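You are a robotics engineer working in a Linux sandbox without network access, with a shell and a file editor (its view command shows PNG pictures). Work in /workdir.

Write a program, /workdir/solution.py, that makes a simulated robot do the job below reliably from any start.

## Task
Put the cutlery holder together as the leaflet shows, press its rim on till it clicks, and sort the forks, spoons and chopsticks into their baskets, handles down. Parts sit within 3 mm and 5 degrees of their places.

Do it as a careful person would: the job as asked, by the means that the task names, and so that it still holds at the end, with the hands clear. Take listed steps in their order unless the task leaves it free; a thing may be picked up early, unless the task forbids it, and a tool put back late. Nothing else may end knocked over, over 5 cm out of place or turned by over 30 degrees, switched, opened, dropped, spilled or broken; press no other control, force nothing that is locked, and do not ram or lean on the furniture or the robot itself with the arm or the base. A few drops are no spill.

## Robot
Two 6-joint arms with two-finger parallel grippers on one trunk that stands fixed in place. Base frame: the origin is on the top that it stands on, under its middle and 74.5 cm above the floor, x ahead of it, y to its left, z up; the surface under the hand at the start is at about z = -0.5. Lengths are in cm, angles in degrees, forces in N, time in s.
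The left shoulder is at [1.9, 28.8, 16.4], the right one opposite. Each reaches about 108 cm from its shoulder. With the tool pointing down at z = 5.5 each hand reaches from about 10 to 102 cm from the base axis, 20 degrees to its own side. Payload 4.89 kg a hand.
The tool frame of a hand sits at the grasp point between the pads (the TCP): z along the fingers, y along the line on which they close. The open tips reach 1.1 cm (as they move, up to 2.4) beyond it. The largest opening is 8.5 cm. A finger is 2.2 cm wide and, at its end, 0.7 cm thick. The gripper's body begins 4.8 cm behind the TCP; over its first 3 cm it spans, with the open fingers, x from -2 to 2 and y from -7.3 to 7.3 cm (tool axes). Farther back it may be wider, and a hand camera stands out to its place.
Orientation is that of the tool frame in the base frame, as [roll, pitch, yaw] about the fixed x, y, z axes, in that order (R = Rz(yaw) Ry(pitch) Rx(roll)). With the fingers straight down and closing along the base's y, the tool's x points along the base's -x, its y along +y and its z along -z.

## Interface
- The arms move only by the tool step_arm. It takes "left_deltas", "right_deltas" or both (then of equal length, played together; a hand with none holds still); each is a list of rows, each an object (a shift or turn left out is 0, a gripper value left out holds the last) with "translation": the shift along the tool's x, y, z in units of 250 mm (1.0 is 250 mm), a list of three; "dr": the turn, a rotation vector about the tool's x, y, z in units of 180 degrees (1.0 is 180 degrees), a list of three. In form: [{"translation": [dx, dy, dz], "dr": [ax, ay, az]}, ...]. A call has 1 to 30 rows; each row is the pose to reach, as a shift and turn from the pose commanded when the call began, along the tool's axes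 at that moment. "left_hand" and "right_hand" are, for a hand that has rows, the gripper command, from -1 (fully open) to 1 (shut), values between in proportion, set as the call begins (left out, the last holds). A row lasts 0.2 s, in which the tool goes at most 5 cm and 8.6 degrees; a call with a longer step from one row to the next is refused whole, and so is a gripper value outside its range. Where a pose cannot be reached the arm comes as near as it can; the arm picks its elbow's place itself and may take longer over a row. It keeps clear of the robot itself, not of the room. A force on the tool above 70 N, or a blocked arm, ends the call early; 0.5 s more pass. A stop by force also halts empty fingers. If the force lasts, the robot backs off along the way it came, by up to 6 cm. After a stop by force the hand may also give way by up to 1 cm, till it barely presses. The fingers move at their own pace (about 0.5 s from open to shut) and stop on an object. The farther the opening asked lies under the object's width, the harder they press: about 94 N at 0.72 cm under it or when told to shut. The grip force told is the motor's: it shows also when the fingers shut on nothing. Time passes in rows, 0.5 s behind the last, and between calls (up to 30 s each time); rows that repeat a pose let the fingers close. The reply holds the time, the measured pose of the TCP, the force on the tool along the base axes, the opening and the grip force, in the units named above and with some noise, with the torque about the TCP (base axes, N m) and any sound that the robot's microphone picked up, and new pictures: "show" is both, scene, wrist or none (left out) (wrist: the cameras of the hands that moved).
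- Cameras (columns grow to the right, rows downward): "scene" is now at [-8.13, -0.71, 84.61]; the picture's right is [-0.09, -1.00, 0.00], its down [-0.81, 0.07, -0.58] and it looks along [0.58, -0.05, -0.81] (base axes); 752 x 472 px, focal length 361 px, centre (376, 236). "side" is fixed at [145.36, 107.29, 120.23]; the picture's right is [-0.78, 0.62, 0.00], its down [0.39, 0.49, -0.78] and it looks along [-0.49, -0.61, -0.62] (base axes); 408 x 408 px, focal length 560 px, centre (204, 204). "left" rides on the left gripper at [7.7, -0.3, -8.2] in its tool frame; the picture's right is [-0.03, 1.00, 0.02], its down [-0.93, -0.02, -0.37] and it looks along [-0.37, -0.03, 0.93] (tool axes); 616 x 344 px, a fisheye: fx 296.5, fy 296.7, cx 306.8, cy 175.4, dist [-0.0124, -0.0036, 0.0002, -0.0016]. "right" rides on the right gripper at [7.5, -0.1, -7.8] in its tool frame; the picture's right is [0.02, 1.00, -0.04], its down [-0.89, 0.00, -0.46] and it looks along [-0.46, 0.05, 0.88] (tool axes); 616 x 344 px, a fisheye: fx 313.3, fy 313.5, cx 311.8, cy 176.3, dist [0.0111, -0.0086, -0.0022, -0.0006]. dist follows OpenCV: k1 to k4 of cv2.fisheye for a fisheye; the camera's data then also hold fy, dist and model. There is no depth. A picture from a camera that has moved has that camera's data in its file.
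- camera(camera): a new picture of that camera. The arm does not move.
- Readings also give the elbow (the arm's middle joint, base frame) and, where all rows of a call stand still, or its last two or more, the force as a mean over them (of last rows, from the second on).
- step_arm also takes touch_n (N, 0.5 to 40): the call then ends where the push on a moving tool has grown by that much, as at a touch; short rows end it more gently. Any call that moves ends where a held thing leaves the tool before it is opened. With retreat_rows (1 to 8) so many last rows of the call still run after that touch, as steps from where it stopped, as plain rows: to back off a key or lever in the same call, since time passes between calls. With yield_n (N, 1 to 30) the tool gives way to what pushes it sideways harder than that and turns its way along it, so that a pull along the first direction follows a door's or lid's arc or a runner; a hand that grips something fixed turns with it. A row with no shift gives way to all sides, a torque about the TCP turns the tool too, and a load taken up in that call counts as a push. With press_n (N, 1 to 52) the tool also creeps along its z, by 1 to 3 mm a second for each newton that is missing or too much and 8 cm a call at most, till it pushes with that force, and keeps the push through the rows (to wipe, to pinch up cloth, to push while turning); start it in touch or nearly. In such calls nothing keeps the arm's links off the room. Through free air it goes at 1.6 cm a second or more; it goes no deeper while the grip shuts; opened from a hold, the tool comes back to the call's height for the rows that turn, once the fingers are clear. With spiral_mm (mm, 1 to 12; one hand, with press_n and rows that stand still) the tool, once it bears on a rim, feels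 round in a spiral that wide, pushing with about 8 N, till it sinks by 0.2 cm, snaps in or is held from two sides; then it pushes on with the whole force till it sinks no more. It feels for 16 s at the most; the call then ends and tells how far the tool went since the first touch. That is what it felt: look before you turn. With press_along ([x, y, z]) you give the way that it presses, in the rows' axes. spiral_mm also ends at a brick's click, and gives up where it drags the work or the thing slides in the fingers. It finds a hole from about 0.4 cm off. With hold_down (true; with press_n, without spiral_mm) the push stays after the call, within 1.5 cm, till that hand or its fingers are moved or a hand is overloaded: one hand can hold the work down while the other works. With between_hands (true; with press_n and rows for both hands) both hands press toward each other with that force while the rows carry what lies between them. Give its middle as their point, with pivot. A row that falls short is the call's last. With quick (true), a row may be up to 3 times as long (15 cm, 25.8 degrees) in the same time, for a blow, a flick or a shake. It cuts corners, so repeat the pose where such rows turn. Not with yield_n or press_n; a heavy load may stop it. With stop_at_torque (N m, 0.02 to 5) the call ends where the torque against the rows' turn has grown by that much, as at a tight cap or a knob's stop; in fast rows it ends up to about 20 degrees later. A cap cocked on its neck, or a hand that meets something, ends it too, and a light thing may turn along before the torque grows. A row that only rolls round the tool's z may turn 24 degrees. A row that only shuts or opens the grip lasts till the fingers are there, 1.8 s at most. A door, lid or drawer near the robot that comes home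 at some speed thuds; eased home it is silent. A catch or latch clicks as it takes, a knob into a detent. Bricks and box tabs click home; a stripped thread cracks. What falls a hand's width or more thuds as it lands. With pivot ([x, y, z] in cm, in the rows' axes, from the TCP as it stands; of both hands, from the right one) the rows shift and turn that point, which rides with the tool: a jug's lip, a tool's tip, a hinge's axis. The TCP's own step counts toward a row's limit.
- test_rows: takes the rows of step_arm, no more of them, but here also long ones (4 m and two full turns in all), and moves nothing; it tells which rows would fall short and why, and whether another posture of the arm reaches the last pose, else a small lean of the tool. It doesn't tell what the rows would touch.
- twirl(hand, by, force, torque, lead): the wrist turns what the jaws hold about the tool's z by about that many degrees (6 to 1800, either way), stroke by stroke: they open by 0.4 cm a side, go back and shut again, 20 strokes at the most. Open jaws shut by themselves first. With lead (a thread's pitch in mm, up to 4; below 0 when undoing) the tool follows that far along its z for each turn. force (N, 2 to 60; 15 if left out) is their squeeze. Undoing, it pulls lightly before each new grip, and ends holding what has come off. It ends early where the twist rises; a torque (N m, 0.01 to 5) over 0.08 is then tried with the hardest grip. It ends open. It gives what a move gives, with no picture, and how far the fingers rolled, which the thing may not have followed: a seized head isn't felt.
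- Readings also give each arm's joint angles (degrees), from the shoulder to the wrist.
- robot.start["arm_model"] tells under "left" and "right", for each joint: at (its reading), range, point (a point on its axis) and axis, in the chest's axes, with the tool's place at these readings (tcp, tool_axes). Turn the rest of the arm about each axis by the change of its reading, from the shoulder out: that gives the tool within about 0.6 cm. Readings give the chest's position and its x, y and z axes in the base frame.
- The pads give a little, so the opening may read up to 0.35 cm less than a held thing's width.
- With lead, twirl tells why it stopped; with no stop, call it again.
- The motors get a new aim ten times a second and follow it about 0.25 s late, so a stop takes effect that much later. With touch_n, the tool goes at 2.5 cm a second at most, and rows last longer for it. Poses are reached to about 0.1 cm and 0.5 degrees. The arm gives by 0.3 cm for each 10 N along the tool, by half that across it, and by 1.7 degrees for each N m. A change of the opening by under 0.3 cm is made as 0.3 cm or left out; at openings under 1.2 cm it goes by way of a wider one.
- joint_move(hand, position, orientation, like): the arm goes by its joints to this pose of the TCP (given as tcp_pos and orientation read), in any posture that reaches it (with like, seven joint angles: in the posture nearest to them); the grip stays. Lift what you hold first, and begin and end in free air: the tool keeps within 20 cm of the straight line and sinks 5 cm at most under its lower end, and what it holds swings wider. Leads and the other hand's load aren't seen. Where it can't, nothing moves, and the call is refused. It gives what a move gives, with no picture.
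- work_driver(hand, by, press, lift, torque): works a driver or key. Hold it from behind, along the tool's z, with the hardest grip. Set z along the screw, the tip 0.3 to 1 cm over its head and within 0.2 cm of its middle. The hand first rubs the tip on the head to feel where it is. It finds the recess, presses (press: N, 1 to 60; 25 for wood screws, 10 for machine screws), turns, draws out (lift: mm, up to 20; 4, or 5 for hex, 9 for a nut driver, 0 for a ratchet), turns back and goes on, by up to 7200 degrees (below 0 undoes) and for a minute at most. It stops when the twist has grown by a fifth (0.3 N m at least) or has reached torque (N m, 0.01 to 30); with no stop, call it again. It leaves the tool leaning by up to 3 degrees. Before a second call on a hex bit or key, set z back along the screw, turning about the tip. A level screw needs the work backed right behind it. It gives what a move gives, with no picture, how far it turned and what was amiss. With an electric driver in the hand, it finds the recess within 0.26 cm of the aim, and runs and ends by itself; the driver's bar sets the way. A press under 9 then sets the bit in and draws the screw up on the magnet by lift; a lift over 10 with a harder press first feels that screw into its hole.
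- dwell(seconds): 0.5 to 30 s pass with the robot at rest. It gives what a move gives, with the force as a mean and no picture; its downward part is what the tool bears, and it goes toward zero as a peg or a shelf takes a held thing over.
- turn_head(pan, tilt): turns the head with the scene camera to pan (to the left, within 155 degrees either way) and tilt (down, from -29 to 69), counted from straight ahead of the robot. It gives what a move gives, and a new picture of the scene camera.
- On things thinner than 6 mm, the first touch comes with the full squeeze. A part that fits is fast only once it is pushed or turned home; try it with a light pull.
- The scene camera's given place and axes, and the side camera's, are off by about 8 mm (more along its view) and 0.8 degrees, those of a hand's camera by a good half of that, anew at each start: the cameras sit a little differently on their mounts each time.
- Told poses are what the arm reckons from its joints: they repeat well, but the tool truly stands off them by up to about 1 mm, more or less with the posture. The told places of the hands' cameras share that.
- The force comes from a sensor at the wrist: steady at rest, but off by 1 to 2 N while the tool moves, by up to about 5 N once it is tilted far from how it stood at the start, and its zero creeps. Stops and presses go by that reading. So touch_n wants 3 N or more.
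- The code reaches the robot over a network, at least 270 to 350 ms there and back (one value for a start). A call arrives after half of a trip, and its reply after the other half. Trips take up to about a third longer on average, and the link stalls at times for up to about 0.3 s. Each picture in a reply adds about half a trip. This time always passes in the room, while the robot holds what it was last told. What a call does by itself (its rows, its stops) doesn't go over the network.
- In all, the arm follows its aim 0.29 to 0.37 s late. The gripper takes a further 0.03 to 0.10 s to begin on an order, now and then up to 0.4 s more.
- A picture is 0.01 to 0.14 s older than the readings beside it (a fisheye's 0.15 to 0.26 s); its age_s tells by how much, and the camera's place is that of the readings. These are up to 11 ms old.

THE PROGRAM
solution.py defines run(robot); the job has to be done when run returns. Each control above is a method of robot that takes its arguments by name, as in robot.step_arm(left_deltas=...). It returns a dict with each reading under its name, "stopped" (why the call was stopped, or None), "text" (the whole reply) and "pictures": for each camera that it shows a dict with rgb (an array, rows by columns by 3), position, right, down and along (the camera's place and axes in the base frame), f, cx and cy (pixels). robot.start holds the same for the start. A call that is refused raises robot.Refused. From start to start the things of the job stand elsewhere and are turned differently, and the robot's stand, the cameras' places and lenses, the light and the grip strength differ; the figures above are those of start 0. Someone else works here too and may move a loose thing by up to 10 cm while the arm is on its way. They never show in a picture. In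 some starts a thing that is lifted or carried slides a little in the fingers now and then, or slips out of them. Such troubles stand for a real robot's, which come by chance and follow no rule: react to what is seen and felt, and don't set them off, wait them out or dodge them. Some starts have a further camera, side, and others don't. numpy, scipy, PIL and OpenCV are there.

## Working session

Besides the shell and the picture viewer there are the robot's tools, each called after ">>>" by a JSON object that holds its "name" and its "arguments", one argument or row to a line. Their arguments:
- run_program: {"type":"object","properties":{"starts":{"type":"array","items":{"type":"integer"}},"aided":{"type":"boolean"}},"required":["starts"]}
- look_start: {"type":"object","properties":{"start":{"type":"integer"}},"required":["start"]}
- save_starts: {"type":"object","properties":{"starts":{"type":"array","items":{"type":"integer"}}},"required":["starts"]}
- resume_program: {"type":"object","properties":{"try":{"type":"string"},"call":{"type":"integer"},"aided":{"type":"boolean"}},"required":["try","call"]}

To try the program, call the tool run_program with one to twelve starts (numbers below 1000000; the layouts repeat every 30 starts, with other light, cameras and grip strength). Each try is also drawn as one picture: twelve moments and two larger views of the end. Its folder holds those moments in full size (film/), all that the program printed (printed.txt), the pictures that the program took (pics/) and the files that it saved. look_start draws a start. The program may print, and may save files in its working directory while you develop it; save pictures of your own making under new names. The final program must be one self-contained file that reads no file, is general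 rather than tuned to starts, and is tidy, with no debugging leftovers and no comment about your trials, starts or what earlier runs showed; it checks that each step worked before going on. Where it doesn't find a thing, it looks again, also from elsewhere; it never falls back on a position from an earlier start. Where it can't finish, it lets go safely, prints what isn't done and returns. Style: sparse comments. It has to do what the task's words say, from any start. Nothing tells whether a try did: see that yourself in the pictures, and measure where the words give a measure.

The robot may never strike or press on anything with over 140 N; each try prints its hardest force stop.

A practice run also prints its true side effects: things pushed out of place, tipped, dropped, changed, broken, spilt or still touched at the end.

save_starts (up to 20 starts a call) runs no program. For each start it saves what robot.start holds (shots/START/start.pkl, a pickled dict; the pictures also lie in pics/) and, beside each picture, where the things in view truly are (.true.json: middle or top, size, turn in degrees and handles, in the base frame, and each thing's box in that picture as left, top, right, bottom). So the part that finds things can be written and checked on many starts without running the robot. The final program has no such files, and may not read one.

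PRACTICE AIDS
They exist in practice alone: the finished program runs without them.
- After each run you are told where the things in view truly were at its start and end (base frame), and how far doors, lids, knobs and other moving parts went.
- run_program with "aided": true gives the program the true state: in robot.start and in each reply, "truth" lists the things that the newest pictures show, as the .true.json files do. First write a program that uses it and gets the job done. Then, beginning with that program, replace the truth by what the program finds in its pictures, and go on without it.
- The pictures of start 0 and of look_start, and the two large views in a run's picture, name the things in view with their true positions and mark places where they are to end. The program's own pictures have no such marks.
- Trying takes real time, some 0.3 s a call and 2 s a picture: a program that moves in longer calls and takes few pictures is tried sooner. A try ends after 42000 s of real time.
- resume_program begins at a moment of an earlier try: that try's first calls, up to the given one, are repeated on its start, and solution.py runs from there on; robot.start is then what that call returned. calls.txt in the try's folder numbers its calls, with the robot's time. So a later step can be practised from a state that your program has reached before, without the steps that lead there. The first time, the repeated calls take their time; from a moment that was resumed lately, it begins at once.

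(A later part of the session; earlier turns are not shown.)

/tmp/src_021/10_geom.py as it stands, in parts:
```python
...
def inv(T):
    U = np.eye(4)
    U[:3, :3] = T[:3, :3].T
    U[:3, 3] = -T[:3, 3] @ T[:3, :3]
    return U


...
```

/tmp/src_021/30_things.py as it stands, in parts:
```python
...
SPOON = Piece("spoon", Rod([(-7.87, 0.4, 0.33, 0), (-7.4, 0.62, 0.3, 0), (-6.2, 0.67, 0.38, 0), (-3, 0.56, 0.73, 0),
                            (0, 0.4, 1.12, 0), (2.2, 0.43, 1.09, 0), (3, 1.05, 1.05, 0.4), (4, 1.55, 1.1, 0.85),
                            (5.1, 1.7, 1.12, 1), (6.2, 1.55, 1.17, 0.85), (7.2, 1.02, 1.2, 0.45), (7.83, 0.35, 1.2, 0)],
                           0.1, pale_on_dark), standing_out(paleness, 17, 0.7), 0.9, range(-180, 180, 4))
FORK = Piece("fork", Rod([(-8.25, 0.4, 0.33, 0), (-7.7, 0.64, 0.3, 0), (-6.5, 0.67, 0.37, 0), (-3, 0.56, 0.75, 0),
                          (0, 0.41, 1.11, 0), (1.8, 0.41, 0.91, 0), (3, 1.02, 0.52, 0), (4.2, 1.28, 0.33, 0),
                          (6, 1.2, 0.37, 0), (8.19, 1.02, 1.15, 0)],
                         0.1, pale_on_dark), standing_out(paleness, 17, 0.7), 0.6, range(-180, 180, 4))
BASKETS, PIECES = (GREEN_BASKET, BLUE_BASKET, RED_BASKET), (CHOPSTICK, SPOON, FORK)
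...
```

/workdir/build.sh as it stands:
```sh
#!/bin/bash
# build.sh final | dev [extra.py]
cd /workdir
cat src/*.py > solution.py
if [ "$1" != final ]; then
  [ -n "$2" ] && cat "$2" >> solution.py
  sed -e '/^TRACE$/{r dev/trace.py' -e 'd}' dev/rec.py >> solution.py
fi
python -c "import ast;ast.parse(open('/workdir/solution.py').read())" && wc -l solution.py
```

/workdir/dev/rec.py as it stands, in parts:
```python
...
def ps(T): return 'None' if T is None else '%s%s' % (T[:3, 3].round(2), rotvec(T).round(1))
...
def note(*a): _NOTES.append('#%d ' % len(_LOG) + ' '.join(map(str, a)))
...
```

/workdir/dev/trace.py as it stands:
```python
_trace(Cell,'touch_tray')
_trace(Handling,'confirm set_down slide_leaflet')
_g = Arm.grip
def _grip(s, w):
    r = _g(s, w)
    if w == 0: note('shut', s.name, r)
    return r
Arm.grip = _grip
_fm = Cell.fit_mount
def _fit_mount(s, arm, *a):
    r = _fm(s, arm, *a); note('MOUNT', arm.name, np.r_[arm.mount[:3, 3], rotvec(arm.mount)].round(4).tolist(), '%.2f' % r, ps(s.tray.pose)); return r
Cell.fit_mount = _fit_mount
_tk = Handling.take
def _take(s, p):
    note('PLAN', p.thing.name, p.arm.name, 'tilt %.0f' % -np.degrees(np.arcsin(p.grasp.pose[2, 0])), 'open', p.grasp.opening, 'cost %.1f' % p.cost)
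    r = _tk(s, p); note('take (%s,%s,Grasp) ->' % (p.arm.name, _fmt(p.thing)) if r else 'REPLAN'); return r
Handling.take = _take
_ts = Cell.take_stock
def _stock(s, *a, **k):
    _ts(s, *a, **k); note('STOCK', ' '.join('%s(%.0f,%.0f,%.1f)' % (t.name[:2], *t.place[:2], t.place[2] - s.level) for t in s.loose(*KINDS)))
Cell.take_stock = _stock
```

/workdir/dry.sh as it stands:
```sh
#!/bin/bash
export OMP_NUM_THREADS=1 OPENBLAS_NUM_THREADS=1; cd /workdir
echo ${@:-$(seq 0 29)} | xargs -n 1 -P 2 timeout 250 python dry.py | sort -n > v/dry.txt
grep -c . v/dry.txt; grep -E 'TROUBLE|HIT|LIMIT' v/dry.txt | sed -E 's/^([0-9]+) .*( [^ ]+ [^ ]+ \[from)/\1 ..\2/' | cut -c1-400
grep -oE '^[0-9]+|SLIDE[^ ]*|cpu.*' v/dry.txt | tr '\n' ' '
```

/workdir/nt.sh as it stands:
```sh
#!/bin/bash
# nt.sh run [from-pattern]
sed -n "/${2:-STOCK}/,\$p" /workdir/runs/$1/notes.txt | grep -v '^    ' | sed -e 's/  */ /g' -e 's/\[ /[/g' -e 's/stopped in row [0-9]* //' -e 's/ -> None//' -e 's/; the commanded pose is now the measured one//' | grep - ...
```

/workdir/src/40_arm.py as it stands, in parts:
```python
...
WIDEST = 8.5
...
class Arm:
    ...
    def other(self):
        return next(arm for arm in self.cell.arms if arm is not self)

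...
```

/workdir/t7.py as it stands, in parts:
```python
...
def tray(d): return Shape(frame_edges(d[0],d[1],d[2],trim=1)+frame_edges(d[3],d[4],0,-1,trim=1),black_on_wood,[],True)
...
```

```bash
cd /workdir && cat > dev/drop.py <<'EOF'

# ---- development only: lets go of loads at random to exercise the recoveries
_step0 = Arm.step; _D = {'rng': None, 'load': None, 'n': 0}
def _step(s, poses, width=None, **o):
    if _D['rng'] is None: _D['rng'] = np.random.default_rng(int(s.cell.robot.start['pictures']['scene']['rgb'].sum()))
    if not s.load:
        if not s.other.load: _D['n'] = 0
        return _step0(s, poses, width, **o)
    _D['n'] += 1
    if _D['n'] == 2 and len(poses) > 4 and _D['rng'].random() < (0.3 if s.load.kind in BASKETS else 0.14):
        k = 1 + int(_D['rng'].random() ** 1.5 * (len(poses) - 2)); load, s.load = s.load, None
        _step0(s, poses[:k]); note('INJECT', load.name, ps(inv(s.cell.tray.pose) @ s.pose @ s.hold))
        _step0(s, [s.pose] * 4, min(s.width + (0.8 if load.kind not in (SPOON, FORK) else 2.8), WIDEST)); s.load = load
        return _step0(s, [s.pose] * 3, 0)
    return _step0(s, poses, width, **o)
Arm.step = _step
EOF
./dry.sh 6 25 26 27 28 29; cat v/dry.txt | cut -c1-250; ./build.sh dev dev/drop.py
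```

```text
6
6 SLIDE-11 SLIDE+11 cpu 31 25 cpu 13 26 cpu 23 27 SLIDE-6 SLIDE+6 cpu 21 28 cpu 16 29 SLIDE+11 SLIDE-11 cpu 16 6 slR0 grL-35 blR0 reR0 riL0 chR25 chR25 chL25>chR35 chL-12>chR35 spR-25 spR-35 spR25 spR-12>spR45 SLIDE-11 foL25 foL-55 foL0>foL35 foL25>foL25 SLIDE+11 | 1226s cpu 31
25 slL0 grL0 blR0 reR0 riL0 chR45 chR35 chR25 chL-55 spR45 spR-55 spL0>spR-55 spL0>spL45 foL35 foL45 foR0>foL45 foR0>foL45 | 1156s cpu 13
26 slR0 grR0 blR0 reL0 riR0 chR-55 chR45 chL0>chR-55 chL0>chR-55 spL-55 spR12>spR-55 spR-12>spR-55 spL0>spL-55 foL25 foL45 foR0>foL-55 foR0>foL45 | 1275s cpu 23
27 slR0 grL20 blR0 reL0 riL0 chR35 chR35 chR12>chR35 chR12>chR45 spR-45 spR-55 spR45 SLIDE-6 spL25 foL25 foL-55 foR0>foL25 foR12>foL25 SLIDE+6 | 1200s cpu 21
28 slL0 grR0 blL0 reR0 riL0 chR-55 chL-55 chL-55 chR12>chR-55 spL45 spL0>spL45 spR-55 spR0>spL-55 foL35 foL-35 foR0>foL-55 foR0>foL45 | 1215s cpu 16
29 slL0 grL0 blL0 SLIDE+11 reR0 riR0 chR25 chR25 chR25 chR25 spR25 spR-25 spR25 spR25 foR25 foL45 foR-35 foL0>foR35 SLIDE-11 | 1062s cpu 16
1924 solution.py
```

>>> {"name": "run_program", "arguments": {
  "starts": [145,146,147,148,149,150,151,152,153,154,155,156]
}}

```text
start 145: the program ran to its end; ended at 1962 s after 815 calls; force stops 0; side effects: none; picture: runs/022_start145/film.png
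truly, at the start (base frame, cm): steel sleeve middle [65.9, 5.9, 4.7], turned 79.0 degrees; green chopstick basket middle [42.3, 31.7, 5.7], turned -107.0 degrees; red chopstick middle [51.1, -26.1, 1.6], turned 80.0 degrees; red chopstick middle [47.2, -25.9, 1.6], turned -93.0 degrees; red chopstick middle [51.5, 36.3, 1.6], turned -94.0 degrees; red chopstick middle [47.6, 36.4, 1.6], turned -88.0 degrees; blue spoon basket middle [41.6, -27.6, 5.7], turned 85.0 degrees; cream spoon middle [62.1, -30.2, 1.1], turned 5.0 degrees; cream spoon middle [64.2, -17.1, 1.1], turned 168.0 degrees; cream spoon middle [62.5, 23.2, 1.1], turned -7.0 degrees; cream spoon middle [62.2, 36.0, 1.1], turned -2.0 degrees; red fork basket middle [56.8, -43.9, 4.9], turned 94.0 degrees; cream fork middle [60.4, -37.5, 1.1], turned 2.0 degrees; cream fork middle [64.8, -24.7, 1.1], turned 4.0 degrees; cream fork middle [64.9, 29.0, 1.1], turned 178.0 degrees; cream fork middle [61.9, 45.8, 1.1], turned 137.0 degrees
truly, at the end (base frame, cm): steel sleeve middle [52.2, 5.0, 5.3], turned 90.0 degrees; green chopstick basket middle [52.1, -2.7, 6.3], turned 89.0 degrees; red chopstick middle [50.5, -4.4, 12.1], turned -176.0 degrees; red chopstick middle [50.6, -0.8, 12.1], turned -176.0 degrees; red chopstick middle [53.6, -0.9, 12.1], turned -176.0 degrees; red chopstick middle [53.5, -4.5, 12.1], turned -176.0 degrees; blue spoon basket middle [52.1, 5.0, 6.3], turned 89.0 degrees; cream spoon middle [64.1, 5.3, 1.0], turned -89.0 degrees; cream spoon middle [64.2, -17.1, 1.1], turned 168.0 degrees; cream spoon middle [49.8, 3.1, 9.4], turned 179.0 degrees; cream spoon middle [49.8, 7.3, 9.4], turned 159.0 degrees; red fork basket middle [52.1, 12.8, 6.3], turned -90.0 degrees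; cream fork middle [60.4, -37.5, 1.1], turned 2.0 degrees; cream fork middle [64.8, -24.7, 1.1], turned 4.0 degrees; cream fork middle [64.9, 29.0, 1.1], turned 178.0 degrees; cream fork middle [61.9, 45.8, 1.1], turned 137.0 degrees
retry: the sleeve slipped out of the fingers
retry: the sleeve slipped out of the fingers
retry: the green basket slipped out of the fingers
retry: the blue basket slipped out of the fingers
retry: there is no room to work
retry: the chopstick slipped out of the fingers
retry: the chopstick slipped out of the fingers
retry: the spoon slipped out of the fingers
retry: the right arm has no free way
retry: the right arm has no free way
retry: the right arm has no free way
retry: the right arm has no free way
Stopped: the right arm has no free way. Not done: sorting spoon 3, sorting spoon 4, sorting fork 1, sorting fork 2, sorting fork 3, sorting fork 4.
real 2238 s, cpu 218 s

start 146: the program ran to its end; ended at 812 s after 305 calls; force stops 0; side effects: none; picture: runs/022_start146/film.png
truly, at the start (base frame, cm): steel sleeve middle [69.2, -8.5, 4.8], turned 78.0 degrees; green chopstick basket middle [38.2, -31.3, 5.8], turned -68.0 degrees; red chopstick middle [48.6, -34.9, 1.7], turned 93.0 degrees; red chopstick middle [44.7, -34.9, 1.7], turned 96.0 degrees; red chopstick middle [53.6, 27.9, 1.7], turned -97.0 degrees; red chopstick middle [49.4, 27.8, 1.7], turned -94.0 degrees; blue spoon basket middle [38.8, -43.9, 5.8], turned -41.0 degrees; cream spoon middle [59.1, -40.0, 1.2], turned 10.0 degrees; cream spoon middle [58.8, -27.9, 1.2], turned 148.0 degrees; cream spoon middle [66.2, 13.5, 1.2], turned -154.0 degrees; cream spoon middle [64.3, 36.9, 1.2], turned -4.0 degrees; red fork basket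 middle [43.3, 21.0, 5.8], turned -4.0 degrees; cream fork middle [59.5, -46.6, 1.2], turned -7.0 degrees; cream fork middle [59.7, -34.9, 1.2], turned -179.0 degrees; cream fork middle [65.6, 19.0, 1.2], turned 18.0 degrees; cream fork middle [67.1, 26.8, 1.2], turned -171.0 degrees
truly, at the end (base frame, cm): steel sleeve middle [51.7, -3.8, 5.4], turned 85.0 degrees; green chopstick basket middle [51.2, -11.5, 6.4], turned 85.0 degrees; red chopstick middle [48.6, -34.9, 1.7], turned 93.0 degrees; red chopstick middle [44.9, -34.8, 1.7], turned 95.0 degrees; red chopstick middle [53.6, 27.9, 1.7], turned -97.0 degrees; red chopstick middle [49.4, 27.8, 1.7], turned -94.0 degrees; blue spoon basket middle [51.8, -3.8, 6.4], turned 86.0 degrees; cream spoon middle [59.1, -40.0, 1.2], turned 10.0 degrees; cream spoon middle [58.8, -27.9, 1.2], turned 148.0 degrees; cream spoon middle [66.2, 13.5, 1.2], turned -154.0 degrees; cream spoon middle [64.3, 36.9, 1.2], turned -4.0 degrees; red fork basket middle [50.8, 3.1, 13.0], turned -46.0 degrees; cream fork middle [59.5, -46.6, 1.2], turned -7.0 degrees; cream fork middle [59.7, -34.9, 1.2], turned -179.0 degrees; cream fork middle [65.6, 19.0, 1.2], turned 18.0 degrees; cream fork middle [67.1, 26.8, 1.2], turned -171.0 degrees
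retry: the blue basket slipped out of the fingers
retry: the red basket slipped out of the fingers
retry: no red basket was found
retry: no red basket was found
retry: no red basket was found
retry: no red basket was found
Stopped: no red basket was found. Not done: fitting the red basket, fitting the rim, pressing the rim on, sorting chopstick 1, sorting chopstick 2, sorting chopstick 3, sorting chopstick 4, sorting spoon 1, sorting spoon 2, sorting spoon 3, sorting spoon 4, sorting fork 1, sorting fork 2, sorting fork 3, sorting fork 4.
real 1061 s, cpu 148 s

start 147: the program ran to its end; ended at 2065 s after 856 calls; force stops 0; side effects: none; picture: runs/022_start147/film.png
truly, at the start (base frame, cm): steel sleeve middle [57.8, 1.3, 4.9], turned -78.0 degrees; green chopstick basket middle [31.3, 31.8, 5.9], turned -84.0 degrees; red chopstick middle [42.2, -24.0, 1.7], turned 97.0 degrees; red chopstick middle [38.9, -23.3, 1.7], turned 101.0 degrees; red chopstick middle [39.3, 39.2, 1.7], turned 86.0 degrees; red chopstick middle [35.6, 38.8, 1.7], turned 95.0 degrees; blue spoon basket middle [32.2, -18.8, 5.9], turned 93.0 degrees; cream spoon middle [56.4, -26.3, 1.2], turned -1.0 degrees; cream spoon middle [54.2, -16.4, 1.2], turned 14.0 degrees; cream spoon middle [56.2, 21.4, 1.2], turned -55.0 degrees; cream spoon middle [51.9, 36.0, 1.2], turned 174.0 degrees; red fork basket middle [27.0, -31.8, 5.6], turned 132.0 degrees; cream fork middle [54.3, -30.9, 1.2], turned -5.0 degrees; cream fork middle [54.4, -20.9, 1.2], turned 1.0 degrees; cream fork middle [53.9, 31.1, 1.2], turned -1.0 degrees; cream fork middle [54.7, 48.2, 1.2], turned -152.0 degrees
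truly, at the end (base frame, cm): steel sleeve middle [41.9, 7.6, 5.5], turned -87.0 degrees; green chopstick basket middle [42.2, 0.0, 6.5], turned -87.0 degrees; red chopstick middle [40.7, 1.9, 12.3], turned -160.0 degrees; red chopstick middle [40.7, -1.9, 12.3], turned -160.0 degrees; red chopstick middle [43.5, 1.5, 12.3], turned -87.0 degrees; red chopstick middle [43.6, -1.6, 12.3], turned -160.0 degrees; blue spoon basket middle [41.9, 7.7, 6.5], turned 93.0 degrees; cream spoon middle [39.5, 9.4, 9.5], turned -177.0 degrees; cream spoon middle [40.8, 5.3, 9.6], turned -76.0 degrees; cream spoon middle [43.7, 5.5, 9.6], turned -68.0 degrees; cream spoon middle [42.4, 9.6, 9.5], turned -177.0 degrees; red fork basket middle [41.5, 15.4, 6.5], turned 93.0 degrees; cream fork middle [42.1, 13.7, 9.9], turned -178.0 degrees; cream fork middle [39.1, 17.3, 9.9], turned 172.0 degrees; cream fork middle [39.2, 14.0, 9.9], turned 160.0 degrees; cream fork middle [50.6, 7.5, 1.0], turned -88.0 degrees
retry: the fingers missed the green basket
retry: the spoon slipped out of the fingers
retry: the spoon slipped out of the fingers
retry: the fork slipped out of the fingers
retry: no fork was found
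retry: there is no room to work
retry: there is no room to work
retry: there is no room to work
retry: there is no room to work
Stopped: there is no room to work. Not done: sorting fork 4.
real 2342 s, cpu 178 s

start 148: the program ran to its end; ended at 1570 s after 663 calls; force stops 0; side effects: none; picture: runs/022_start148/film.png
truly, at the start (base frame, cm): steel sleeve middle [67.0, 5.2, 4.8], turned -82.0 degrees; green chopstick basket middle [42.3, -22.7, 5.8], turned 0.0 degrees; red chopstick middle [53.2, -28.4, 1.6], turned -87.0 degrees; red chopstick middle [49.5, -29.2, 1.6], turned 91.0 degrees; red chopstick middle [49.1, 33.9, 1.6], turned 93.0 degrees; red chopstick middle [45.2, 33.9, 1.6], turned -97.0 degrees; blue spoon basket middle [38.4, 26.2, 5.8], turned 99.0 degrees; cream spoon middle [67.3, -31.0, 1.1], turned -5.0 degrees; cream spoon middle [63.3, -20.5, 1.1], turned 7.0 degrees; cream spoon middle [63.0, 22.0, 1.1], turned 17.0 degrees; cream spoon middle [62.3, 33.4, 1.1], turned -167.0 degrees; red fork basket middle [39.8, -45.0, 5.5], turned -127.0 degrees; cream fork middle [66.5, -37.5, 1.1], turned 15.0 degrees; cream fork middle [64.1, -26.2, 1.1], turned -6.0 degrees; cream fork middle [60.5, 27.3, 1.1], turned 3.0 degrees; cream fork middle [60.9, 39.3, 1.1], turned -176.0 degrees
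truly, at the end (base frame, cm): steel sleeve middle [51.7, 2.5, 5.4], turned -86.0 degrees; green chopstick basket middle [52.3, -5.3, 6.4], turned 94.0 degrees; red chopstick middle [50.6, -3.5, 12.2], turned -158.0 degrees; red chopstick middle [50.8, -7.1, 12.2], turned -158.0 degrees; red chopstick middle [53.6, -3.4, 12.2], turned -158.0 degrees; red chopstick middle [53.8, -7.0, 12.2], turned -158.0 degrees; blue spoon basket middle [51.7, 2.5, 6.4], turned 94.0 degrees; cream spoon middle [52.4, 0.8, 9.4], turned 179.0 degrees; cream spoon middle [49.3, 4.0, 9.4], turned -174.0 degrees; cream spoon middle [52.2, 4.3, 9.4], turned -177.0 degrees; cream spoon middle [49.6, 0.0, 9.4], turned -154.0 degrees; red fork basket middle [51.2, 10.1, 6.4], turned 94.0 degrees; cream fork middle [51.7, 11.7, 9.8], turned -167.0 degrees; cream fork middle [51.9, 8.5, 9.8], turned -177.0 degrees; cream fork middle [48.8, 11.3, 9.8], turned -158.0 degrees; cream fork middle [49.1, 7.7, 9.8], turned -154.0 degrees
retry: the red basket slipped out of the fingers
The holder is assembled and the cutlery is sorted.
real 1941 s, cpu 83 s

start 149: the program ran to its end; ended at 1706 s after 713 calls; force stops 0; side effects: none; picture: runs/022_start149/film.png
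truly, at the start (base frame, cm): steel sleeve middle [60.5, -10.0, 4.3], turned -102.0 degrees; green chopstick basket middle [36.9, 28.1, 5.3], turned 162.0 degrees; red chopstick middle [41.5, -41.0, 1.2], turned -99.0 degrees; red chopstick middle [37.5, -40.8, 1.2], turned 83.0 degrees; red chopstick middle [46.6, 21.3, 1.2], turned -86.0 degrees; red chopstick middle [43.1, 21.8, 1.2], turned 85.0 degrees; blue spoon basket middle [31.6, -35.8, 5.3], turned -175.0 degrees; cream spoon middle [54.8, -44.5, 0.7], turned 173.0 degrees; cream spoon middle [54.5, -33.5, 0.7], turned -13.0 degrees; cream spoon middle [59.7, 7.6, 0.7], turned -10.0 degrees; cream spoon middle [56.3, 19.9, 0.7], turned -177.0 degrees; red fork basket middle [30.0, -57.3, 4.9], turned 18.0 degrees; cream fork middle [54.2, -49.8, 0.7], turned 168.0 degrees; cream fork middle [52.4, -39.8, 0.7], turned 2.0 degrees; cream fork middle [56.9, 12.0, 0.7], turned -3.0 degrees; cream fork middle [57.7, 33.6, 0.4], turned -123.0 degrees
truly, at the end (base frame, cm): steel sleeve middle [44.7, -9.6, 4.9], turned -95.0 degrees; green chopstick basket middle [43.9, -17.2, 5.9], turned 85.0 degrees; red chopstick middle [42.5, -15.3, 11.7], turned -172.0 degrees; red chopstick middle [42.1, -18.8, 11.7], turned -172.0 degrees; red chopstick middle [45.0, -19.3, 11.7], turned -172.0 degrees; red chopstick middle [45.4, -15.6, 11.7], turned -172.0 degrees; blue spoon basket middle [44.7, -9.6, 5.9], turned 84.0 degrees; cream spoon middle [42.2, -10.7, 9.0], turned 152.0 degrees; cream spoon middle [43.1, -8.2, 9.1], turned -144.0 degrees; cream spoon middle [45.7, -7.3, 9.0], turned 138.0 degrees; cream spoon middle [45.2, -11.3, 9.0], turned 158.0 degrees; red fork basket middle [45.4, -1.9,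 5.9], turned 84.0 degrees; cream fork middle [42.9, -3.8, 9.4], turned -176.0 degrees; cream fork middle [47.0, -3.8, 9.4], turned -6.0 degrees; cream fork middle [46.1, -0.2, 9.4], turned 174.0 degrees; cream fork middle [43.3, 0.1, 9.4], turned 174.0 degrees
retry: the sleeve slipped out of the fingers
retry: the sleeve slipped out of the fingers
retry: the spoon slipped out of the fingers
The holder is assembled and the cutlery is sorted.
real 2059 s, cpu 128 s

start 150: the program ran to its end; ended at 617 s after 224 calls; force stops 0; side effects: none; picture: runs/022_start150/film.png
truly, at the start (base frame, cm): steel sleeve middle [66.1, -1.9, 4.5], turned -92.0 degrees; green chopstick basket middle [36.3, 36.1, 5.5], turned 89.0 degrees; red chopstick middle [52.1, -33.2, 1.4], turned -88.0 degrees; red chopstick middle [48.1, -32.8, 1.4], turned -77.0 degrees; red chopstick middle [46.2, 30.0, 1.4], turned 88.0 degrees; red chopstick middle [42.7, 29.2, 1.4], turned -90.0 degrees; blue spoon basket middle [41.0, -26.0, 5.5], turned 106.0 degrees; cream spoon middle [62.7, -34.8, 0.9], turned -11.0 degrees; cream spoon middle [66.6, -22.2, 0.9], turned 20.0 degrees; cream spoon middle [57.9, 19.3, 0.9], turned -175.0 degrees; cream spoon middle [60.0, 29.7, 0.9], turned 4.0 degrees; red fork basket middle [37.4, -45.0, 5.3], turned 112.0 degrees; cream fork middle [65.8, -41.5, 0.9], turned -1.0 degrees; cream fork middle [62.6, -29.8, 0.9], turned 0.0 degrees; cream fork middle [60.5, 23.0, 0.9], turned 175.0 degrees; cream fork middle [56.6, 39.4, 0.9], turned 136.0 degrees
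truly, at the end (base frame, cm): steel sleeve middle [50.2, -1.5, 5.1], turned -85.0 degrees; green chopstick basket middle [50.9, -9.1, 6.1], turned -85.0 degrees; red chopstick middle [52.1, -33.2, 1.4], turned -88.0 degrees; red chopstick middle [48.1, -32.8, 1.4], turned -77.0 degrees; red chopstick middle [46.2, 30.0, 1.4], turned 88.0 degrees; red chopstick middle [42.7, 29.2, 1.4], turned -90.0 degrees; blue spoon basket middle [50.1, -1.4, 6.1], turned -85.0 degrees; cream spoon middle [62.7, -34.8, 0.9], turned -11.0 degrees; cream spoon middle [66.6, -22.2, 0.9], turned 20.0 degrees; cream spoon middle [57.9, 19.3, 0.9], turned -175.0 degrees; cream spoon middle [60.0, 29.7, 0.9], turned 4.0 degrees; red fork basket middle [28.5, -52.5, 2.5], turned 142.0 degrees; cream fork middle [65.8, -41.5, 0.9], turned -1.0 degrees; cream fork middle [62.6, -29.8, 0.9], turned 0.0 degrees; cream fork middle [60.5, 23.0, 0.9], turned 175.0 degrees; cream fork middle [56.6, 39.4, 0.9], turned 136.0 degrees
retry: the red basket slipped out of the fingers
retry: there is no room to work
retry: there is no room to work
retry: there is no room to work
retry: there is no room to work
Stopped: there is no room to work. Not done: fitting the red basket, fitting the rim, pressing the rim on, sorting chopstick 1, sorting chopstick 2, sorting chopstick 3, sorting chopstick 4, sorting spoon 1, sorting spoon 2, sorting spoon 3, sorting spoon 4, sorting fork 1, sorting fork 2, sorting fork 3, sorting fork 4.
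real 880 s, cpu 162 s

start 151: the program ran to its end; ended at 2170 s after 894 calls; force stops 0; side effects: none; picture: runs/022_start151/film.png
truly, at the start (base frame, cm): steel sleeve middle [59.6, -2.8, 4.6], turned -87.0 degrees; green chopstick basket middle [32.3, -36.6, 5.6], turned -70.0 degrees; red chopstick middle [45.5, -34.5, 1.4], turned -91.0 degrees; red chopstick middle [41.4, -35.1, 1.4], turned -86.0 degrees; red chopstick middle [42.3, 27.8, 1.4], turned 92.0 degrees; red chopstick middle [38.9, 27.7, 1.4], turned 91.0 degrees; blue spoon basket middle [53.4, 41.7, 5.6], turned 123.0 degrees; cream spoon middle [58.9, -37.4, 0.9], turned 11.0 degrees; cream spoon middle [57.5, -24.9, 0.9], turned 169.0 degrees; cream spoon middle [53.2, 15.1, 0.9], turned 13.0 degrees; cream spoon middle [55.8, 27.8, 0.9], turned 168.0 degrees; red fork basket middle [34.5, -46.7, 5.6], turned -163.0 degrees; cream fork middle [57.1, -44.9, 1.0], turned -22.0 degrees; cream fork middle [56.9, -30.7, 1.0], turned -6.0 degrees; cream fork middle [52.8, 22.7, 1.0], turned 177.0 degrees; cream fork middle [51.6, 33.4, 1.0], turned 19.0 degrees
truly, at the end (base frame, cm): steel sleeve middle [44.7, -3.4, 5.2], turned -87.0 degrees; green chopstick basket middle [45.0, -11.1, 6.2], turned 93.0 degrees; red chopstick middle [46.4, -9.2, 12.0], turned 179.0 degrees; red chopstick middle [46.6, -12.8, 12.0], turned 179.0 degrees; red chopstick middle [43.7, -12.9, 12.0], turned 179.0 degrees; red chopstick middle [43.4, -9.4, 12.0], turned 179.0 degrees; blue spoon basket middle [44.7, -3.3, 6.2], turned 92.0 degrees; cream spoon middle [45.2, -1.5, 9.2], turned -176.0 degrees; cream spoon middle [45.4, -5.5, 9.3], turned -158.0 degrees;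 cream spoon middle [42.3, -1.2, 9.2], turned 162.0 degrees; cream spoon middle [43.5, -5.7, 9.3], turned -87.0 degrees; red fork basket middle [44.3, 4.4, 6.2], turned 92.0 degrees; cream fork middle [44.9, 5.7, 9.6], turned -156.0 degrees; cream fork middle [45.0, 2.5, 9.6], turned -177.0 degrees; cream fork middle [42.4, 2.2, 9.7], turned -146.0 degrees; cream fork middle [42.0, 5.6, 9.6], turned -161.0 degrees
retry: the sleeve is not where it was
retry: the chopstick slipped out of the fingers
retry: the chopstick slipped out of the fingers
retry: the spoon slipped out of the fingers
retry: the fork slipped out of the fingers
retry: the fork slipped out of the fingers
The holder is assembled and the cutlery is sorted.
real 2503 s, cpu 158 s

start 152: the program ran to its end; ended at 2069 s after 854 calls; force stops 0; side effects: none; picture: runs/022_start152/film.png
truly, at the start (base frame, cm): steel sleeve middle [61.4, -1.8, 4.6], turned -77.0 degrees; green chopstick basket middle [39.6, -41.0, 5.6], turned -174.0 degrees; red chopstick middle [48.9, -34.2, 1.5], turned -96.0 degrees; red chopstick middle [45.4, -35.1, 1.5], turned 93.0 degrees; red chopstick middle [42.0, 28.6, 1.5], turned 98.0 degrees; red chopstick middle [38.2, 27.6, 1.5], turned 96.0 degrees; blue spoon basket middle [38.4, -30.1, 5.6], turned 97.0 degrees; cream spoon middle [62.0, -36.0, 1.0], turned -163.0 degrees; cream spoon middle [60.9, -26.9, 1.0], turned 3.0 degrees; cream spoon middle [54.8, 16.2, 1.0], turned 163.0 degrees; cream spoon middle [53.0, 28.8, 1.0], turned 8.0 degrees; red fork basket middle [30.4, 28.7, 5.6], turned 121.0 degrees; cream fork middle [59.2, -42.5, 1.0], turned 16.0 degrees; cream fork middle [60.3, -32.5, 1.0], turned 12.0 degrees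; cream fork middle [55.0, 21.6, 1.0], turned 164.0 degrees; cream fork middle [50.3, 44.0, 0.7], turned -93.0 degrees
truly, at the end (base frame, cm): steel sleeve middle [46.2, -2.9, 5.2], turned -84.0 degrees; green chopstick basket middle [47.1, -10.6, 6.2], turned 96.0 degrees; red chopstick middle [48.3, -8.6, 12.0], turned -154.0 degrees; red chopstick middle [45.9, -12.6, 12.0], turned -154.0 degrees; red chopstick middle [48.7, -12.2, 12.0], turned -154.0 degrees; red chopstick middle [45.4, -9.0, 12.0], turned -154.0 degrees; blue spoon basket middle [46.2, -2.9, 6.2], turned -83.0 degrees; cream spoon middle [46.6, -1.1, 9.3], turned -178.0 degrees; cream spoon middle [47.0, -4.6, 9.3], turned 179.0 degrees; cream spoon middle [45.1, -5.4, 9.3], turned -107.0 degrees; cream spoon middle [43.7, -1.5, 9.3], turned -173.0 degrees; red fork basket middle [45.3, 4.8, 6.2], turned -84.0 degrees; cream fork middle [45.8, 6.5, 9.7], turned -168.0 degrees; cream fork middle [46.0, 3.6, 9.6], turned 164.0 degrees; cream fork middle [43.3, 2.3, 9.6], turned -155.0 degrees; cream fork middle [42.9, 6.2, 9.6], turned -174.0 degrees
retry: the red basket slipped out of the fingers
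retry: the red basket slipped out of the fingers
retry: the spoon is not where it was
retry: the fork slipped out of the fingers
retry: the fork slipped out of the fingers
The holder is assembled and the cutlery is sorted.
real 2427 s, cpu 139 s

start 153: the program ran to its end; ended at 1934 s after 769 calls; force stops 0; side effects: none; picture: runs/022_start153/film.png
truly, at the start (base frame, cm): steel sleeve middle [60.2, 18.5, 4.9], turned -85.0 degrees; green chopstick basket middle [46.8, 57.3, 5.9], turned 105.0 degrees; red chopstick middle [49.4, -15.5, 1.7], turned 92.0 degrees; red chopstick middle [46.0, -16.7, 1.7], turned -82.0 degrees; red chopstick middle [42.7, 46.5, 1.7], turned 105.0 degrees; red chopstick middle [38.4, 45.6, 1.7], turned 103.0 degrees; blue spoon basket middle [39.4, -13.7, 5.9], turned 126.0 degrees; cream spoon middle [60.5, -18.0, 1.2], turned -5.0 degrees; cream spoon middle [61.5, -7.8, 1.2], turned 168.0 degrees; cream spoon middle [54.1, 33.4, 1.2], turned 1.0 degrees; cream spoon middle [52.1, 47.3, 1.2], turned -6.0 degrees; red fork basket middle [37.0, -35.3, 5.4], turned -62.0 degrees; cream fork middle [64.8, -23.1, 1.2], turned -13.0 degrees; cream fork middle [62.5, -12.7, 1.2], turned -3.0 degrees; cream fork middle [55.1, 42.4, 1.2], turned 5.0 degrees; cream fork middle [55.7, 58.6, 1.0], turned 81.0 degrees
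truly, at the end (base frame, cm): steel sleeve middle [46.7, 15.4, 5.5], turned -84.0 degrees; green chopstick basket middle [47.4, 7.8, 6.5], turned -84.0 degrees; red chopstick middle [48.7, 9.8, 12.3], turned -177.0 degrees; red chopstick middle [49.0, 6.2, 12.3], turned -177.0 degrees; red chopstick middle [45.9, 9.5, 12.3], turned -177.0 degrees; red chopstick middle [46.1, 5.7, 12.3], turned -177.0 degrees; blue spoon basket middle [46.6, 15.5, 6.5], turned 97.0 degrees; cream spoon middle [48.1, 17.0, 9.6], turned -69.0 degrees; cream spoon middle [47.4, 13.8, 9.5], turned -174.0 degrees; cream spoon middle [44.2, 16.5, 9.5], turned -154.0 degrees; cream spoon middle [44.6, 13.0, 9.5], turned -152.0 degrees; red fork basket middle [45.8, 23.1, 6.5], turned 96.0 degrees; cream fork middle [46.7, 20.9, 9.9], turned -148.0 degrees; cream fork middle [46.2, 25.0, 9.9], turned -174.0 degrees; cream fork middle [43.7, 20.6, 9.9], turned -154.0 degrees; cream fork middle [43.4, 24.7, 10.0], turned -174.0 degrees
retry: the rim is not in the hand as it was
retry: the chopstick slipped out of the fingers
The holder is assembled and the cutlery is sorted.
real 2255 s, cpu 113 s

start 154: the program ran to its end; ended at 3046 s after 1211 calls; force stops 0; side effects: none; picture: runs/022_start154/film.png
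truly, at the start (base frame, cm): steel sleeve middle [57.9, -6.5, 4.2], turned 78.0 degrees; green chopstick basket middle [37.3, 24.6, 5.2], turned -101.0 degrees; red chopstick middle [41.3, -36.4, 1.0], turned 81.0 degrees; red chopstick middle [38.3, -36.1, 1.0], turned -104.0 degrees; red chopstick middle [47.1, 26.1, 1.0], turned 92.0 degrees; red chopstick middle [43.0, 26.9, 1.0], turned 91.0 degrees; blue spoon basket middle [27.7, -45.0, 5.2], turned 147.0 degrees; cream spoon middle [53.5, -39.4, 0.5], turned -7.0 degrees; cream spoon middle [54.5, -28.0, 0.5], turned -6.0 degrees; cream spoon middle [58.8, 10.4, 0.5], turned -21.0 degrees; cream spoon middle [58.0, 23.4, 0.5], turned -8.0 degrees; red fork basket middle [31.6, -30.9, 5.2], turned -2.0 degrees; cream fork middle [54.0, -45.5, 0.6], turned -10.0 degrees; cream fork middle [55.0, -34.4, 0.6], turned -9.0 degrees; cream fork middle [57.2, 18.1, 0.6], turned -6.0 degrees; cream fork middle [62.5, 32.8, 0.6], turned -158.0 degrees
truly, at the end (base frame, cm): steel sleeve middle [45.0, -5.2, 4.8], turned 85.0 degrees; green chopstick basket middle [44.4, -12.9, 5.8], turned 85.0 degrees; red chopstick middle [42.7, -11.0, 11.6], turned 175.0 degrees; red chopstick middle [42.5, -14.7, 11.6], turned 175.0 degrees; red chopstick middle [45.3, -14.9, 11.6], turned 175.0 degrees; red chopstick middle [45.6, -11.3, 11.6], turned 175.0 degrees; blue spoon basket middle [45.0, -5.1, 5.8], turned 86.0 degrees; cream spoon middle [42.5, -7.0, 8.8], turned -172.0 degrees; cream spoon middle [42.9, -2.9, 8.9], turned 163.0 degrees; cream spoon middle [45.5, -6.8, 8.8], turned 164.0 degrees; cream spoon middle [45.8, -3.5, 8.9], turned 177.0 degrees; red fork basket middle [45.7, 2.5, 5.8], turned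 85.0 degrees; cream fork middle [57.5, -4.5, 0.3], turned 57.0 degrees; cream fork middle [43.5, 4.3, 9.2], turned 175.0 degrees; cream fork middle [46.1, 0.2, 9.2], turned -174.0 degrees; cream fork middle [43.2, 0.4, 9.2], turned -172.0 degrees
retry: the sleeve slipped out of the fingers
retry: the sleeve slipped out of the fingers
retry: the sleeve slipped out of the fingers
retry: the green basket slipped out of the fingers
retry: the blue basket slipped out of the fingers
retry: no blue basket was found
retry: there is no room to work
retry: the chopstick slipped out of the fingers
retry: the chopstick slipped out of the fingers
retry: the fingers missed the chopstick
retry: the chopstick slipped out of the fingers
retry: the chopstick is not where it was
retry: the chopstick slipped out of the fingers
retry: the fork slipped out of the fingers
retry: the fork slipped out of the fingers
retry: the fork slipped out of the fingers
retry: the right arm has no free way
retry: the right arm has no free way
retry: the right arm has no free way
retry: the fork slipped out of the fingers
Stopped: the fork slipped out of the fingers. Not done: sorting fork 4.
real 3297 s, cpu 321 s

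start 155: the program ran to its end; ended at 712 s after 275 calls; force stops 0; side effects: none; picture: runs/022_start155/film.png
truly, at the start (base frame, cm): steel sleeve middle [63.4, 6.9, 4.3], turned -101.0 degrees; green chopstick basket middle [34.8, 28.2, 5.3], turned -71.0 degrees; red chopstick middle [49.3, -27.8, 1.2], turned -92.0 degrees; red chopstick middle [45.4, -27.5, 1.2], turned 89.0 degrees; red chopstick middle [44.4, 34.9, 1.2], turned 86.0 degrees; red chopstick middle [40.9, 35.1, 1.2], turned -86.0 degrees; blue spoon basket middle [37.9, -20.2, 5.3], turned -100.0 degrees; cream spoon middle [62.0, -31.4, 0.7], turned 8.0 degrees; cream spoon middle [61.6, -18.9, 0.7], turned 10.0 degrees; cream spoon middle [58.0, 22.8, 0.7], turned -2.0 degrees; cream spoon middle [56.1, 33.2, 0.7], turned 0.0 degrees; red fork basket middle [35.6, -45.5, 4.9], turned -36.0 degrees; cream fork middle [60.6, -35.1, 0.7], turned -174.0 degrees; cream fork middle [59.9, -24.1, 0.7], turned 5.0 degrees; cream fork middle [55.3, 27.3, 0.7], turned -3.0 degrees; cream fork middle [53.5, 41.6, 0.7], turned 38.0 degrees
truly, at the end (base frame, cm): steel sleeve middle [47.5, 3.7, 4.9], turned -86.0 degrees; green chopstick basket middle [48.1, -4.0, 5.9], turned -86.0 degrees; red chopstick middle [49.3, -27.8, 1.2], turned -92.0 degrees; red chopstick middle [45.4, -27.5, 1.2], turned 89.0 degrees; red chopstick middle [44.4, 34.9, 1.2], turned 86.0 degrees; red chopstick middle [40.9, 35.1, 1.2], turned -86.0 degrees; blue spoon basket middle [47.6, 3.6, 5.9], turned -86.0 degrees; cream spoon middle [62.0, -31.4, 0.7], turned 8.0 degrees; cream spoon middle [61.6, -18.9, 0.7], turned 10.0 degrees; cream spoon middle [58.0, 22.8, 0.7], turned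 -2.0 degrees; cream spoon middle [56.1, 33.2, 0.7], turned 0.0 degrees; red fork basket middle [47.0, 11.5, 5.9], turned 94.0 degrees; cream fork middle [60.6, -35.1, 0.7], turned -174.0 degrees; cream fork middle [59.9, -24.1, 0.7], turned 5.0 degrees; cream fork middle [55.3, 27.3, 0.7], turned -3.0 degrees; cream fork middle [53.5, 41.6, 0.7], turned 38.0 degrees
retry: the red basket slipped out of the fingers
retry: the rim slipped out of the fingers
retry: no rim was found
retry: no rim was found
retry: there is no room to work
retry: there is no room to work
Stopped: there is no room to work. Not done: fitting the rim, pressing the rim on, sorting chopstick 1, sorting chopstick 2, sorting chopstick 3, sorting chopstick 4, sorting spoon 1, sorting spoon 2, sorting spoon 3, sorting spoon 4, sorting fork 1, sorting fork 2, sorting fork 3, sorting fork 4.
real 948 s, cpu 128 s

start 156: the program ran to its end; ended at 738 s after 275 calls; force stops 0; side effects: none; picture: runs/022_start156/film.png
truly, at the start (base frame, cm): steel sleeve middle [58.4, -9.1, 4.5], turned 88.0 degrees; green chopstick basket middle [34.1, 35.5, 5.5], turned -48.0 degrees; red chopstick middle [39.3, -29.8, 1.4], turned 82.0 degrees; red chopstick middle [35.6, -29.0, 1.4], turned 85.0 degrees; red chopstick middle [45.8, 33.5, 1.4], turned 77.0 degrees; red chopstick middle [42.2, 32.9, 1.4], turned -95.0 degrees; blue spoon basket middle [30.5, -24.7, 5.5], turned 91.0 degrees; cream spoon middle [51.4, -35.8, 0.9], turned 2.0 degrees; cream spoon middle [53.4, -23.3, 0.9], turned -8.0 degrees; cream spoon middle [57.4, 20.7, 0.9], turned -15.0 degrees; cream spoon middle [55.4, 29.4, 0.9], turned -8.0 degrees; red fork basket middle [29.3, -35.4, 5.5], turned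 -89.0 degrees; cream fork middle [47.9, -41.1, 0.9], turned -8.0 degrees; cream fork middle [49.6, -29.4, 0.9], turned -5.0 degrees; cream fork middle [57.0, 24.7, 0.9], turned -5.0 degrees; cream fork middle [59.4, 41.3, 0.9], turned 179.0 degrees
truly, at the end (base frame, cm): steel sleeve middle [43.4, 1.8, 5.1], turned 84.0 degrees; green chopstick basket middle [42.5, -5.8, 6.1], turned -96.0 degrees; red chopstick middle [39.3, -29.8, 1.4], turned 82.0 degrees; red chopstick middle [35.6, -29.0, 1.4], turned 85.0 degrees; red chopstick middle [44.0, 37.4, 1.4], turned 96.0 degrees; red chopstick middle [58.6, 69.0, -0.2], turned 48.0 degrees; blue spoon basket middle [25.6, -24.4, 3.9], turned -6.0 degrees; cream spoon middle [51.4, -35.8, 0.9], turned 2.0 degrees; cream spoon middle [53.4, -23.3, 0.9], turned -8.0 degrees; cream spoon middle [57.4, 20.7, 0.9], turned -15.0 degrees; cream spoon middle [55.4, 29.4, 0.9], turned -8.0 degrees; red fork basket middle [29.2, -35.5, 5.5], turned -87.0 degrees; cream fork middle [47.9, -41.1, 0.9], turned -8.0 degrees; cream fork middle [49.6, -29.4, 0.9], turned -5.0 degrees; cream fork middle [57.0, 24.7, 0.9], turned -5.0 degrees; cream fork middle [59.4, 41.3, 0.9], turned 179.0 degrees
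retry: the green basket slipped out of the fingers
retry: the green basket slipped out of the fingers
retry: the blue basket slipped out of the fingers
retry: there is no room to work
retry: there is no room to work
retry: there is no room to work
retry: there is no room to work
Stopped: there is no room to work. Not done: fitting the blue basket, fitting the red basket, fitting the rim, pressing the rim on, sorting chopstick 1, sorting chopstick 2, sorting chopstick 3, sorting chopstick 4, sorting spoon 1, sorting spoon 2, sorting spoon 3, sorting spoon 4, sorting fork 1, sorting fork 2, sorting fork 3, sorting fork 4.
real 1032 s, cpu 191 s
```

```bash
cd /workdir && rm dev/drop.py && ./build.sh dev && grep -c INJECT solution.py
for r in 145 147 150 156; do echo "== $r"; ./nt.sh 022_start$r | grep -E "PLAN|RETRY|LOST|REPLAN|set_down|leaflet" | tail -12 | cut -c1-110 | uniq; done
```

```text
1908 solution.py
0
== 145
#671 PLAN spoon right tilt -55 open 2.6 cost 7.0
#683 RETRY the right arm has no free way
#693 set_down (right,([64.26 -13.32 3.21][55.1 -110.7 31.7],[65.05 6.8 2.52][64.5 -111.5 33.4],[64.04 7.07 2.5
#711 PLAN spoon right tilt -55 open 2.6 cost 5.4
#723 RETRY the right arm has no free way
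#733 set_down (right,([64.1 3. 2.77][-92.9 -93.7 -49.4],[65.03 6.77 2.67][64.2 -111.1 33.6],[64.04 7.03 2.67][
#751 PLAN spoon right tilt -55 open 2.6 cost 5.6
#763 RETRY the right arm has no free way
#773 set_down (right,([64.05 3.08 2.79][-93.1 -93.7 -49.8],[65.05 6.79 2.87][64.4 -111.3 33.5],[64.04 7.06 2.8
#791 PLAN spoon right tilt -55 open 2.6 cost 5.8
#803 RETRY the right arm has no free way
#813 set_down (right,([64.14 3.12 2.77][-92.7 -94.3 -49.2],[65.05 6.79 2.74][64.4 -111.4 33.5],[64.04 7.06 2.7
== 147
#690 PLAN fork left tilt 25 open 2.6 cost 3.7
#722 PLAN fork right tilt 12 open 2.6 cost 9.2
#738 set_down (right,([54.19 -3.62 3.16][-123.1 119. 12.9]))
#738 PLAN fork left tilt 25 open 2.6 cost 3.2
#770 RETRY no fork was found
#785 RETRY there is no room to work
#803 RETRY there is no room to work
#819 RETRY there is no room to work
#836 RETRY there is no room to work
#849 leaflet [25.7 4.39 -0.14][0. 0. 3.6]
#855 leaflet [25.72 4.49 -0.14][0. 0. 3.6]
#855 slide_leaflet ([25.74 4.33 -0.14][0. 0. 3.6])
== 150
#60 PLAN sleeve right tilt 0 open 8.5 cost 1.3
#82 PLAN green basket left tilt 0 open 3.0 cost 1.8
#108 PLAN blue basket right tilt 0 open 3.0 cost 0.9
#136 PLAN red basket right tilt 0 open 3.0 cost 2.2
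#149 LOST red basket 0.0 [36.85 -44.83 15.25][92.9 145.8 8.4]
#149 RETRY the red basket slipped out of the fingers
#169 RETRY there is no room to work
#187 RETRY there is no room to work
#205 RETRY there is no room to work
#223 RETRY there is no room to work
== 156
#195 LOST blue basket 0.0 [40.4 -10.8 28.82][123.5 -130.6 0.1]
#195 RETRY the blue basket slipped out of the fingers
#214 PLAN blue basket right tilt -72 open 7.8 cost 15.6
#216 REPLAN
#216 RETRY there is no room to work
#234 PLAN blue basket right tilt -72 open 7.8 cost 15.6
#236 REPLAN
#236 RETRY there is no room to work
#254 PLAN blue basket right tilt -72 open 7.8 cost 15.6
#256 REPLAN
#256 RETRY there is no room to work
#274 RETRY there is no room to work
```

```bash
cd /workdir && for p in "147 missed the green" "151 sleeve is not where" "152 spoon is not where" "153 rim is not in the hand" "154 missed the chop" "154 chopstick is not where"; do set -- $p; r=$1; shift; echo "== $r"; ./nt.sh 022_start$r | grep -v "touch$\|STOCK" | grep -m1 -B4 "RETRY.*$*" | cut -c1-130; done; grep -c leant runs/022*/notes.txt | tr '\n' ' '
```

```text
== 147
#89 PLAN green basket left tilt 20 open 3.0 cost 2.5
#92 confirm (green basket[31.44 31.91 0.68][0.1 -0.4 6.6],(View)) -> True
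#95 confirm (green basket[31.34 31.89 0.63][0.2 0. 6.4],(View,View)) -> True
#99 shut left 0.0
#101 RETRY the fingers missed the green basket
== 151
#60 PLAN sleeve right tilt 0 open 8.5 cost 1.0
#62 confirm (sleeve[59.64 -2.71 0.34][0. 0. 2.7],(View)) -> True
#64 confirm (sleeve[59.63 -2.71 0.34][0. 0. 2.6],(View,View)) TROUBLE the sleeve is not where it was
#64 RETRY the sleeve is not where it was
== 152
#530 stands spoon [46.19 -2.92 0.38][0. 0. 6.5] [1.45 -1.8 ]
#530 PLAN spoon right tilt 0 open 4.2 cost 17.7
#533 confirm (spoon[62.02 -35.95 0.36][0.4 0.1 -162.9],(View)) -> True
#536 confirm (spoon[62.01 -35.96 0.34][0.8 0.1 -162.9],(View,View)) TROUBLE the spoon is not where it was
#536 RETRY the spoon is not where it was
== 153
#183 confirm (rim[36.68 14.28 0.6 ][0. 0. 6.7],(View,View)) -> True
#187 shut left 0.8
#188 take (left,rim[36.68 14.28 0.6 ][0. 0. 6.7],Grasp) ->
#190 load rim [-0.6 0.03 0.78][0.5 -13.2 0.4] 0.54 1 0
#190 RETRY the rim is not in the hand as it was
== 154
#538 holder [0.07 0.12 0. ][0. 0. -0.] 0.86
#538 PLAN chopstick right tilt 45 open 2.6 cost 5.7
#540 confirm (chopstick[41.76 -24.84 -1.01][-0.4 0.1 141.4],(View)) -> True
#543 confirm (chopstick[41.72 -24.76 -1.09][-2.4 0.8 140.8],(View,View)) -> True
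#549 RETRY the fingers missed the chopstick
== 154
#659 filled 0.69
#659 stands chopstick [44.93 -5.25 -0.13][0. 0. -4.4] [1.45 -9.52]
#659 PLAN chopstick left tilt 12 open 2.6 cost 10.6
#662 confirm (chopstick[54.54 23.29 -0. ][-5.6 -1.9 -142.1],(View)) TROUBLE the chopstick is not where it was
#662 RETRY the chopstick is not where it was
runs/022_start145/notes.txt:0 runs/022_start146/notes.txt:0 runs/022_start147/notes.txt:0 runs/022_start148/notes.txt:0 runs/022_start149/notes.txt:0 runs/022_start150/notes.txt:0 runs/022_start151/notes.txt:0 runs/022_start152/notes.txt:0 runs/022_start153/notes.txt:0 runs/022_start154/notes.txt:0 runs/022_start155/notes.txt:0 runs/022_start156/notes.txt:0 
```

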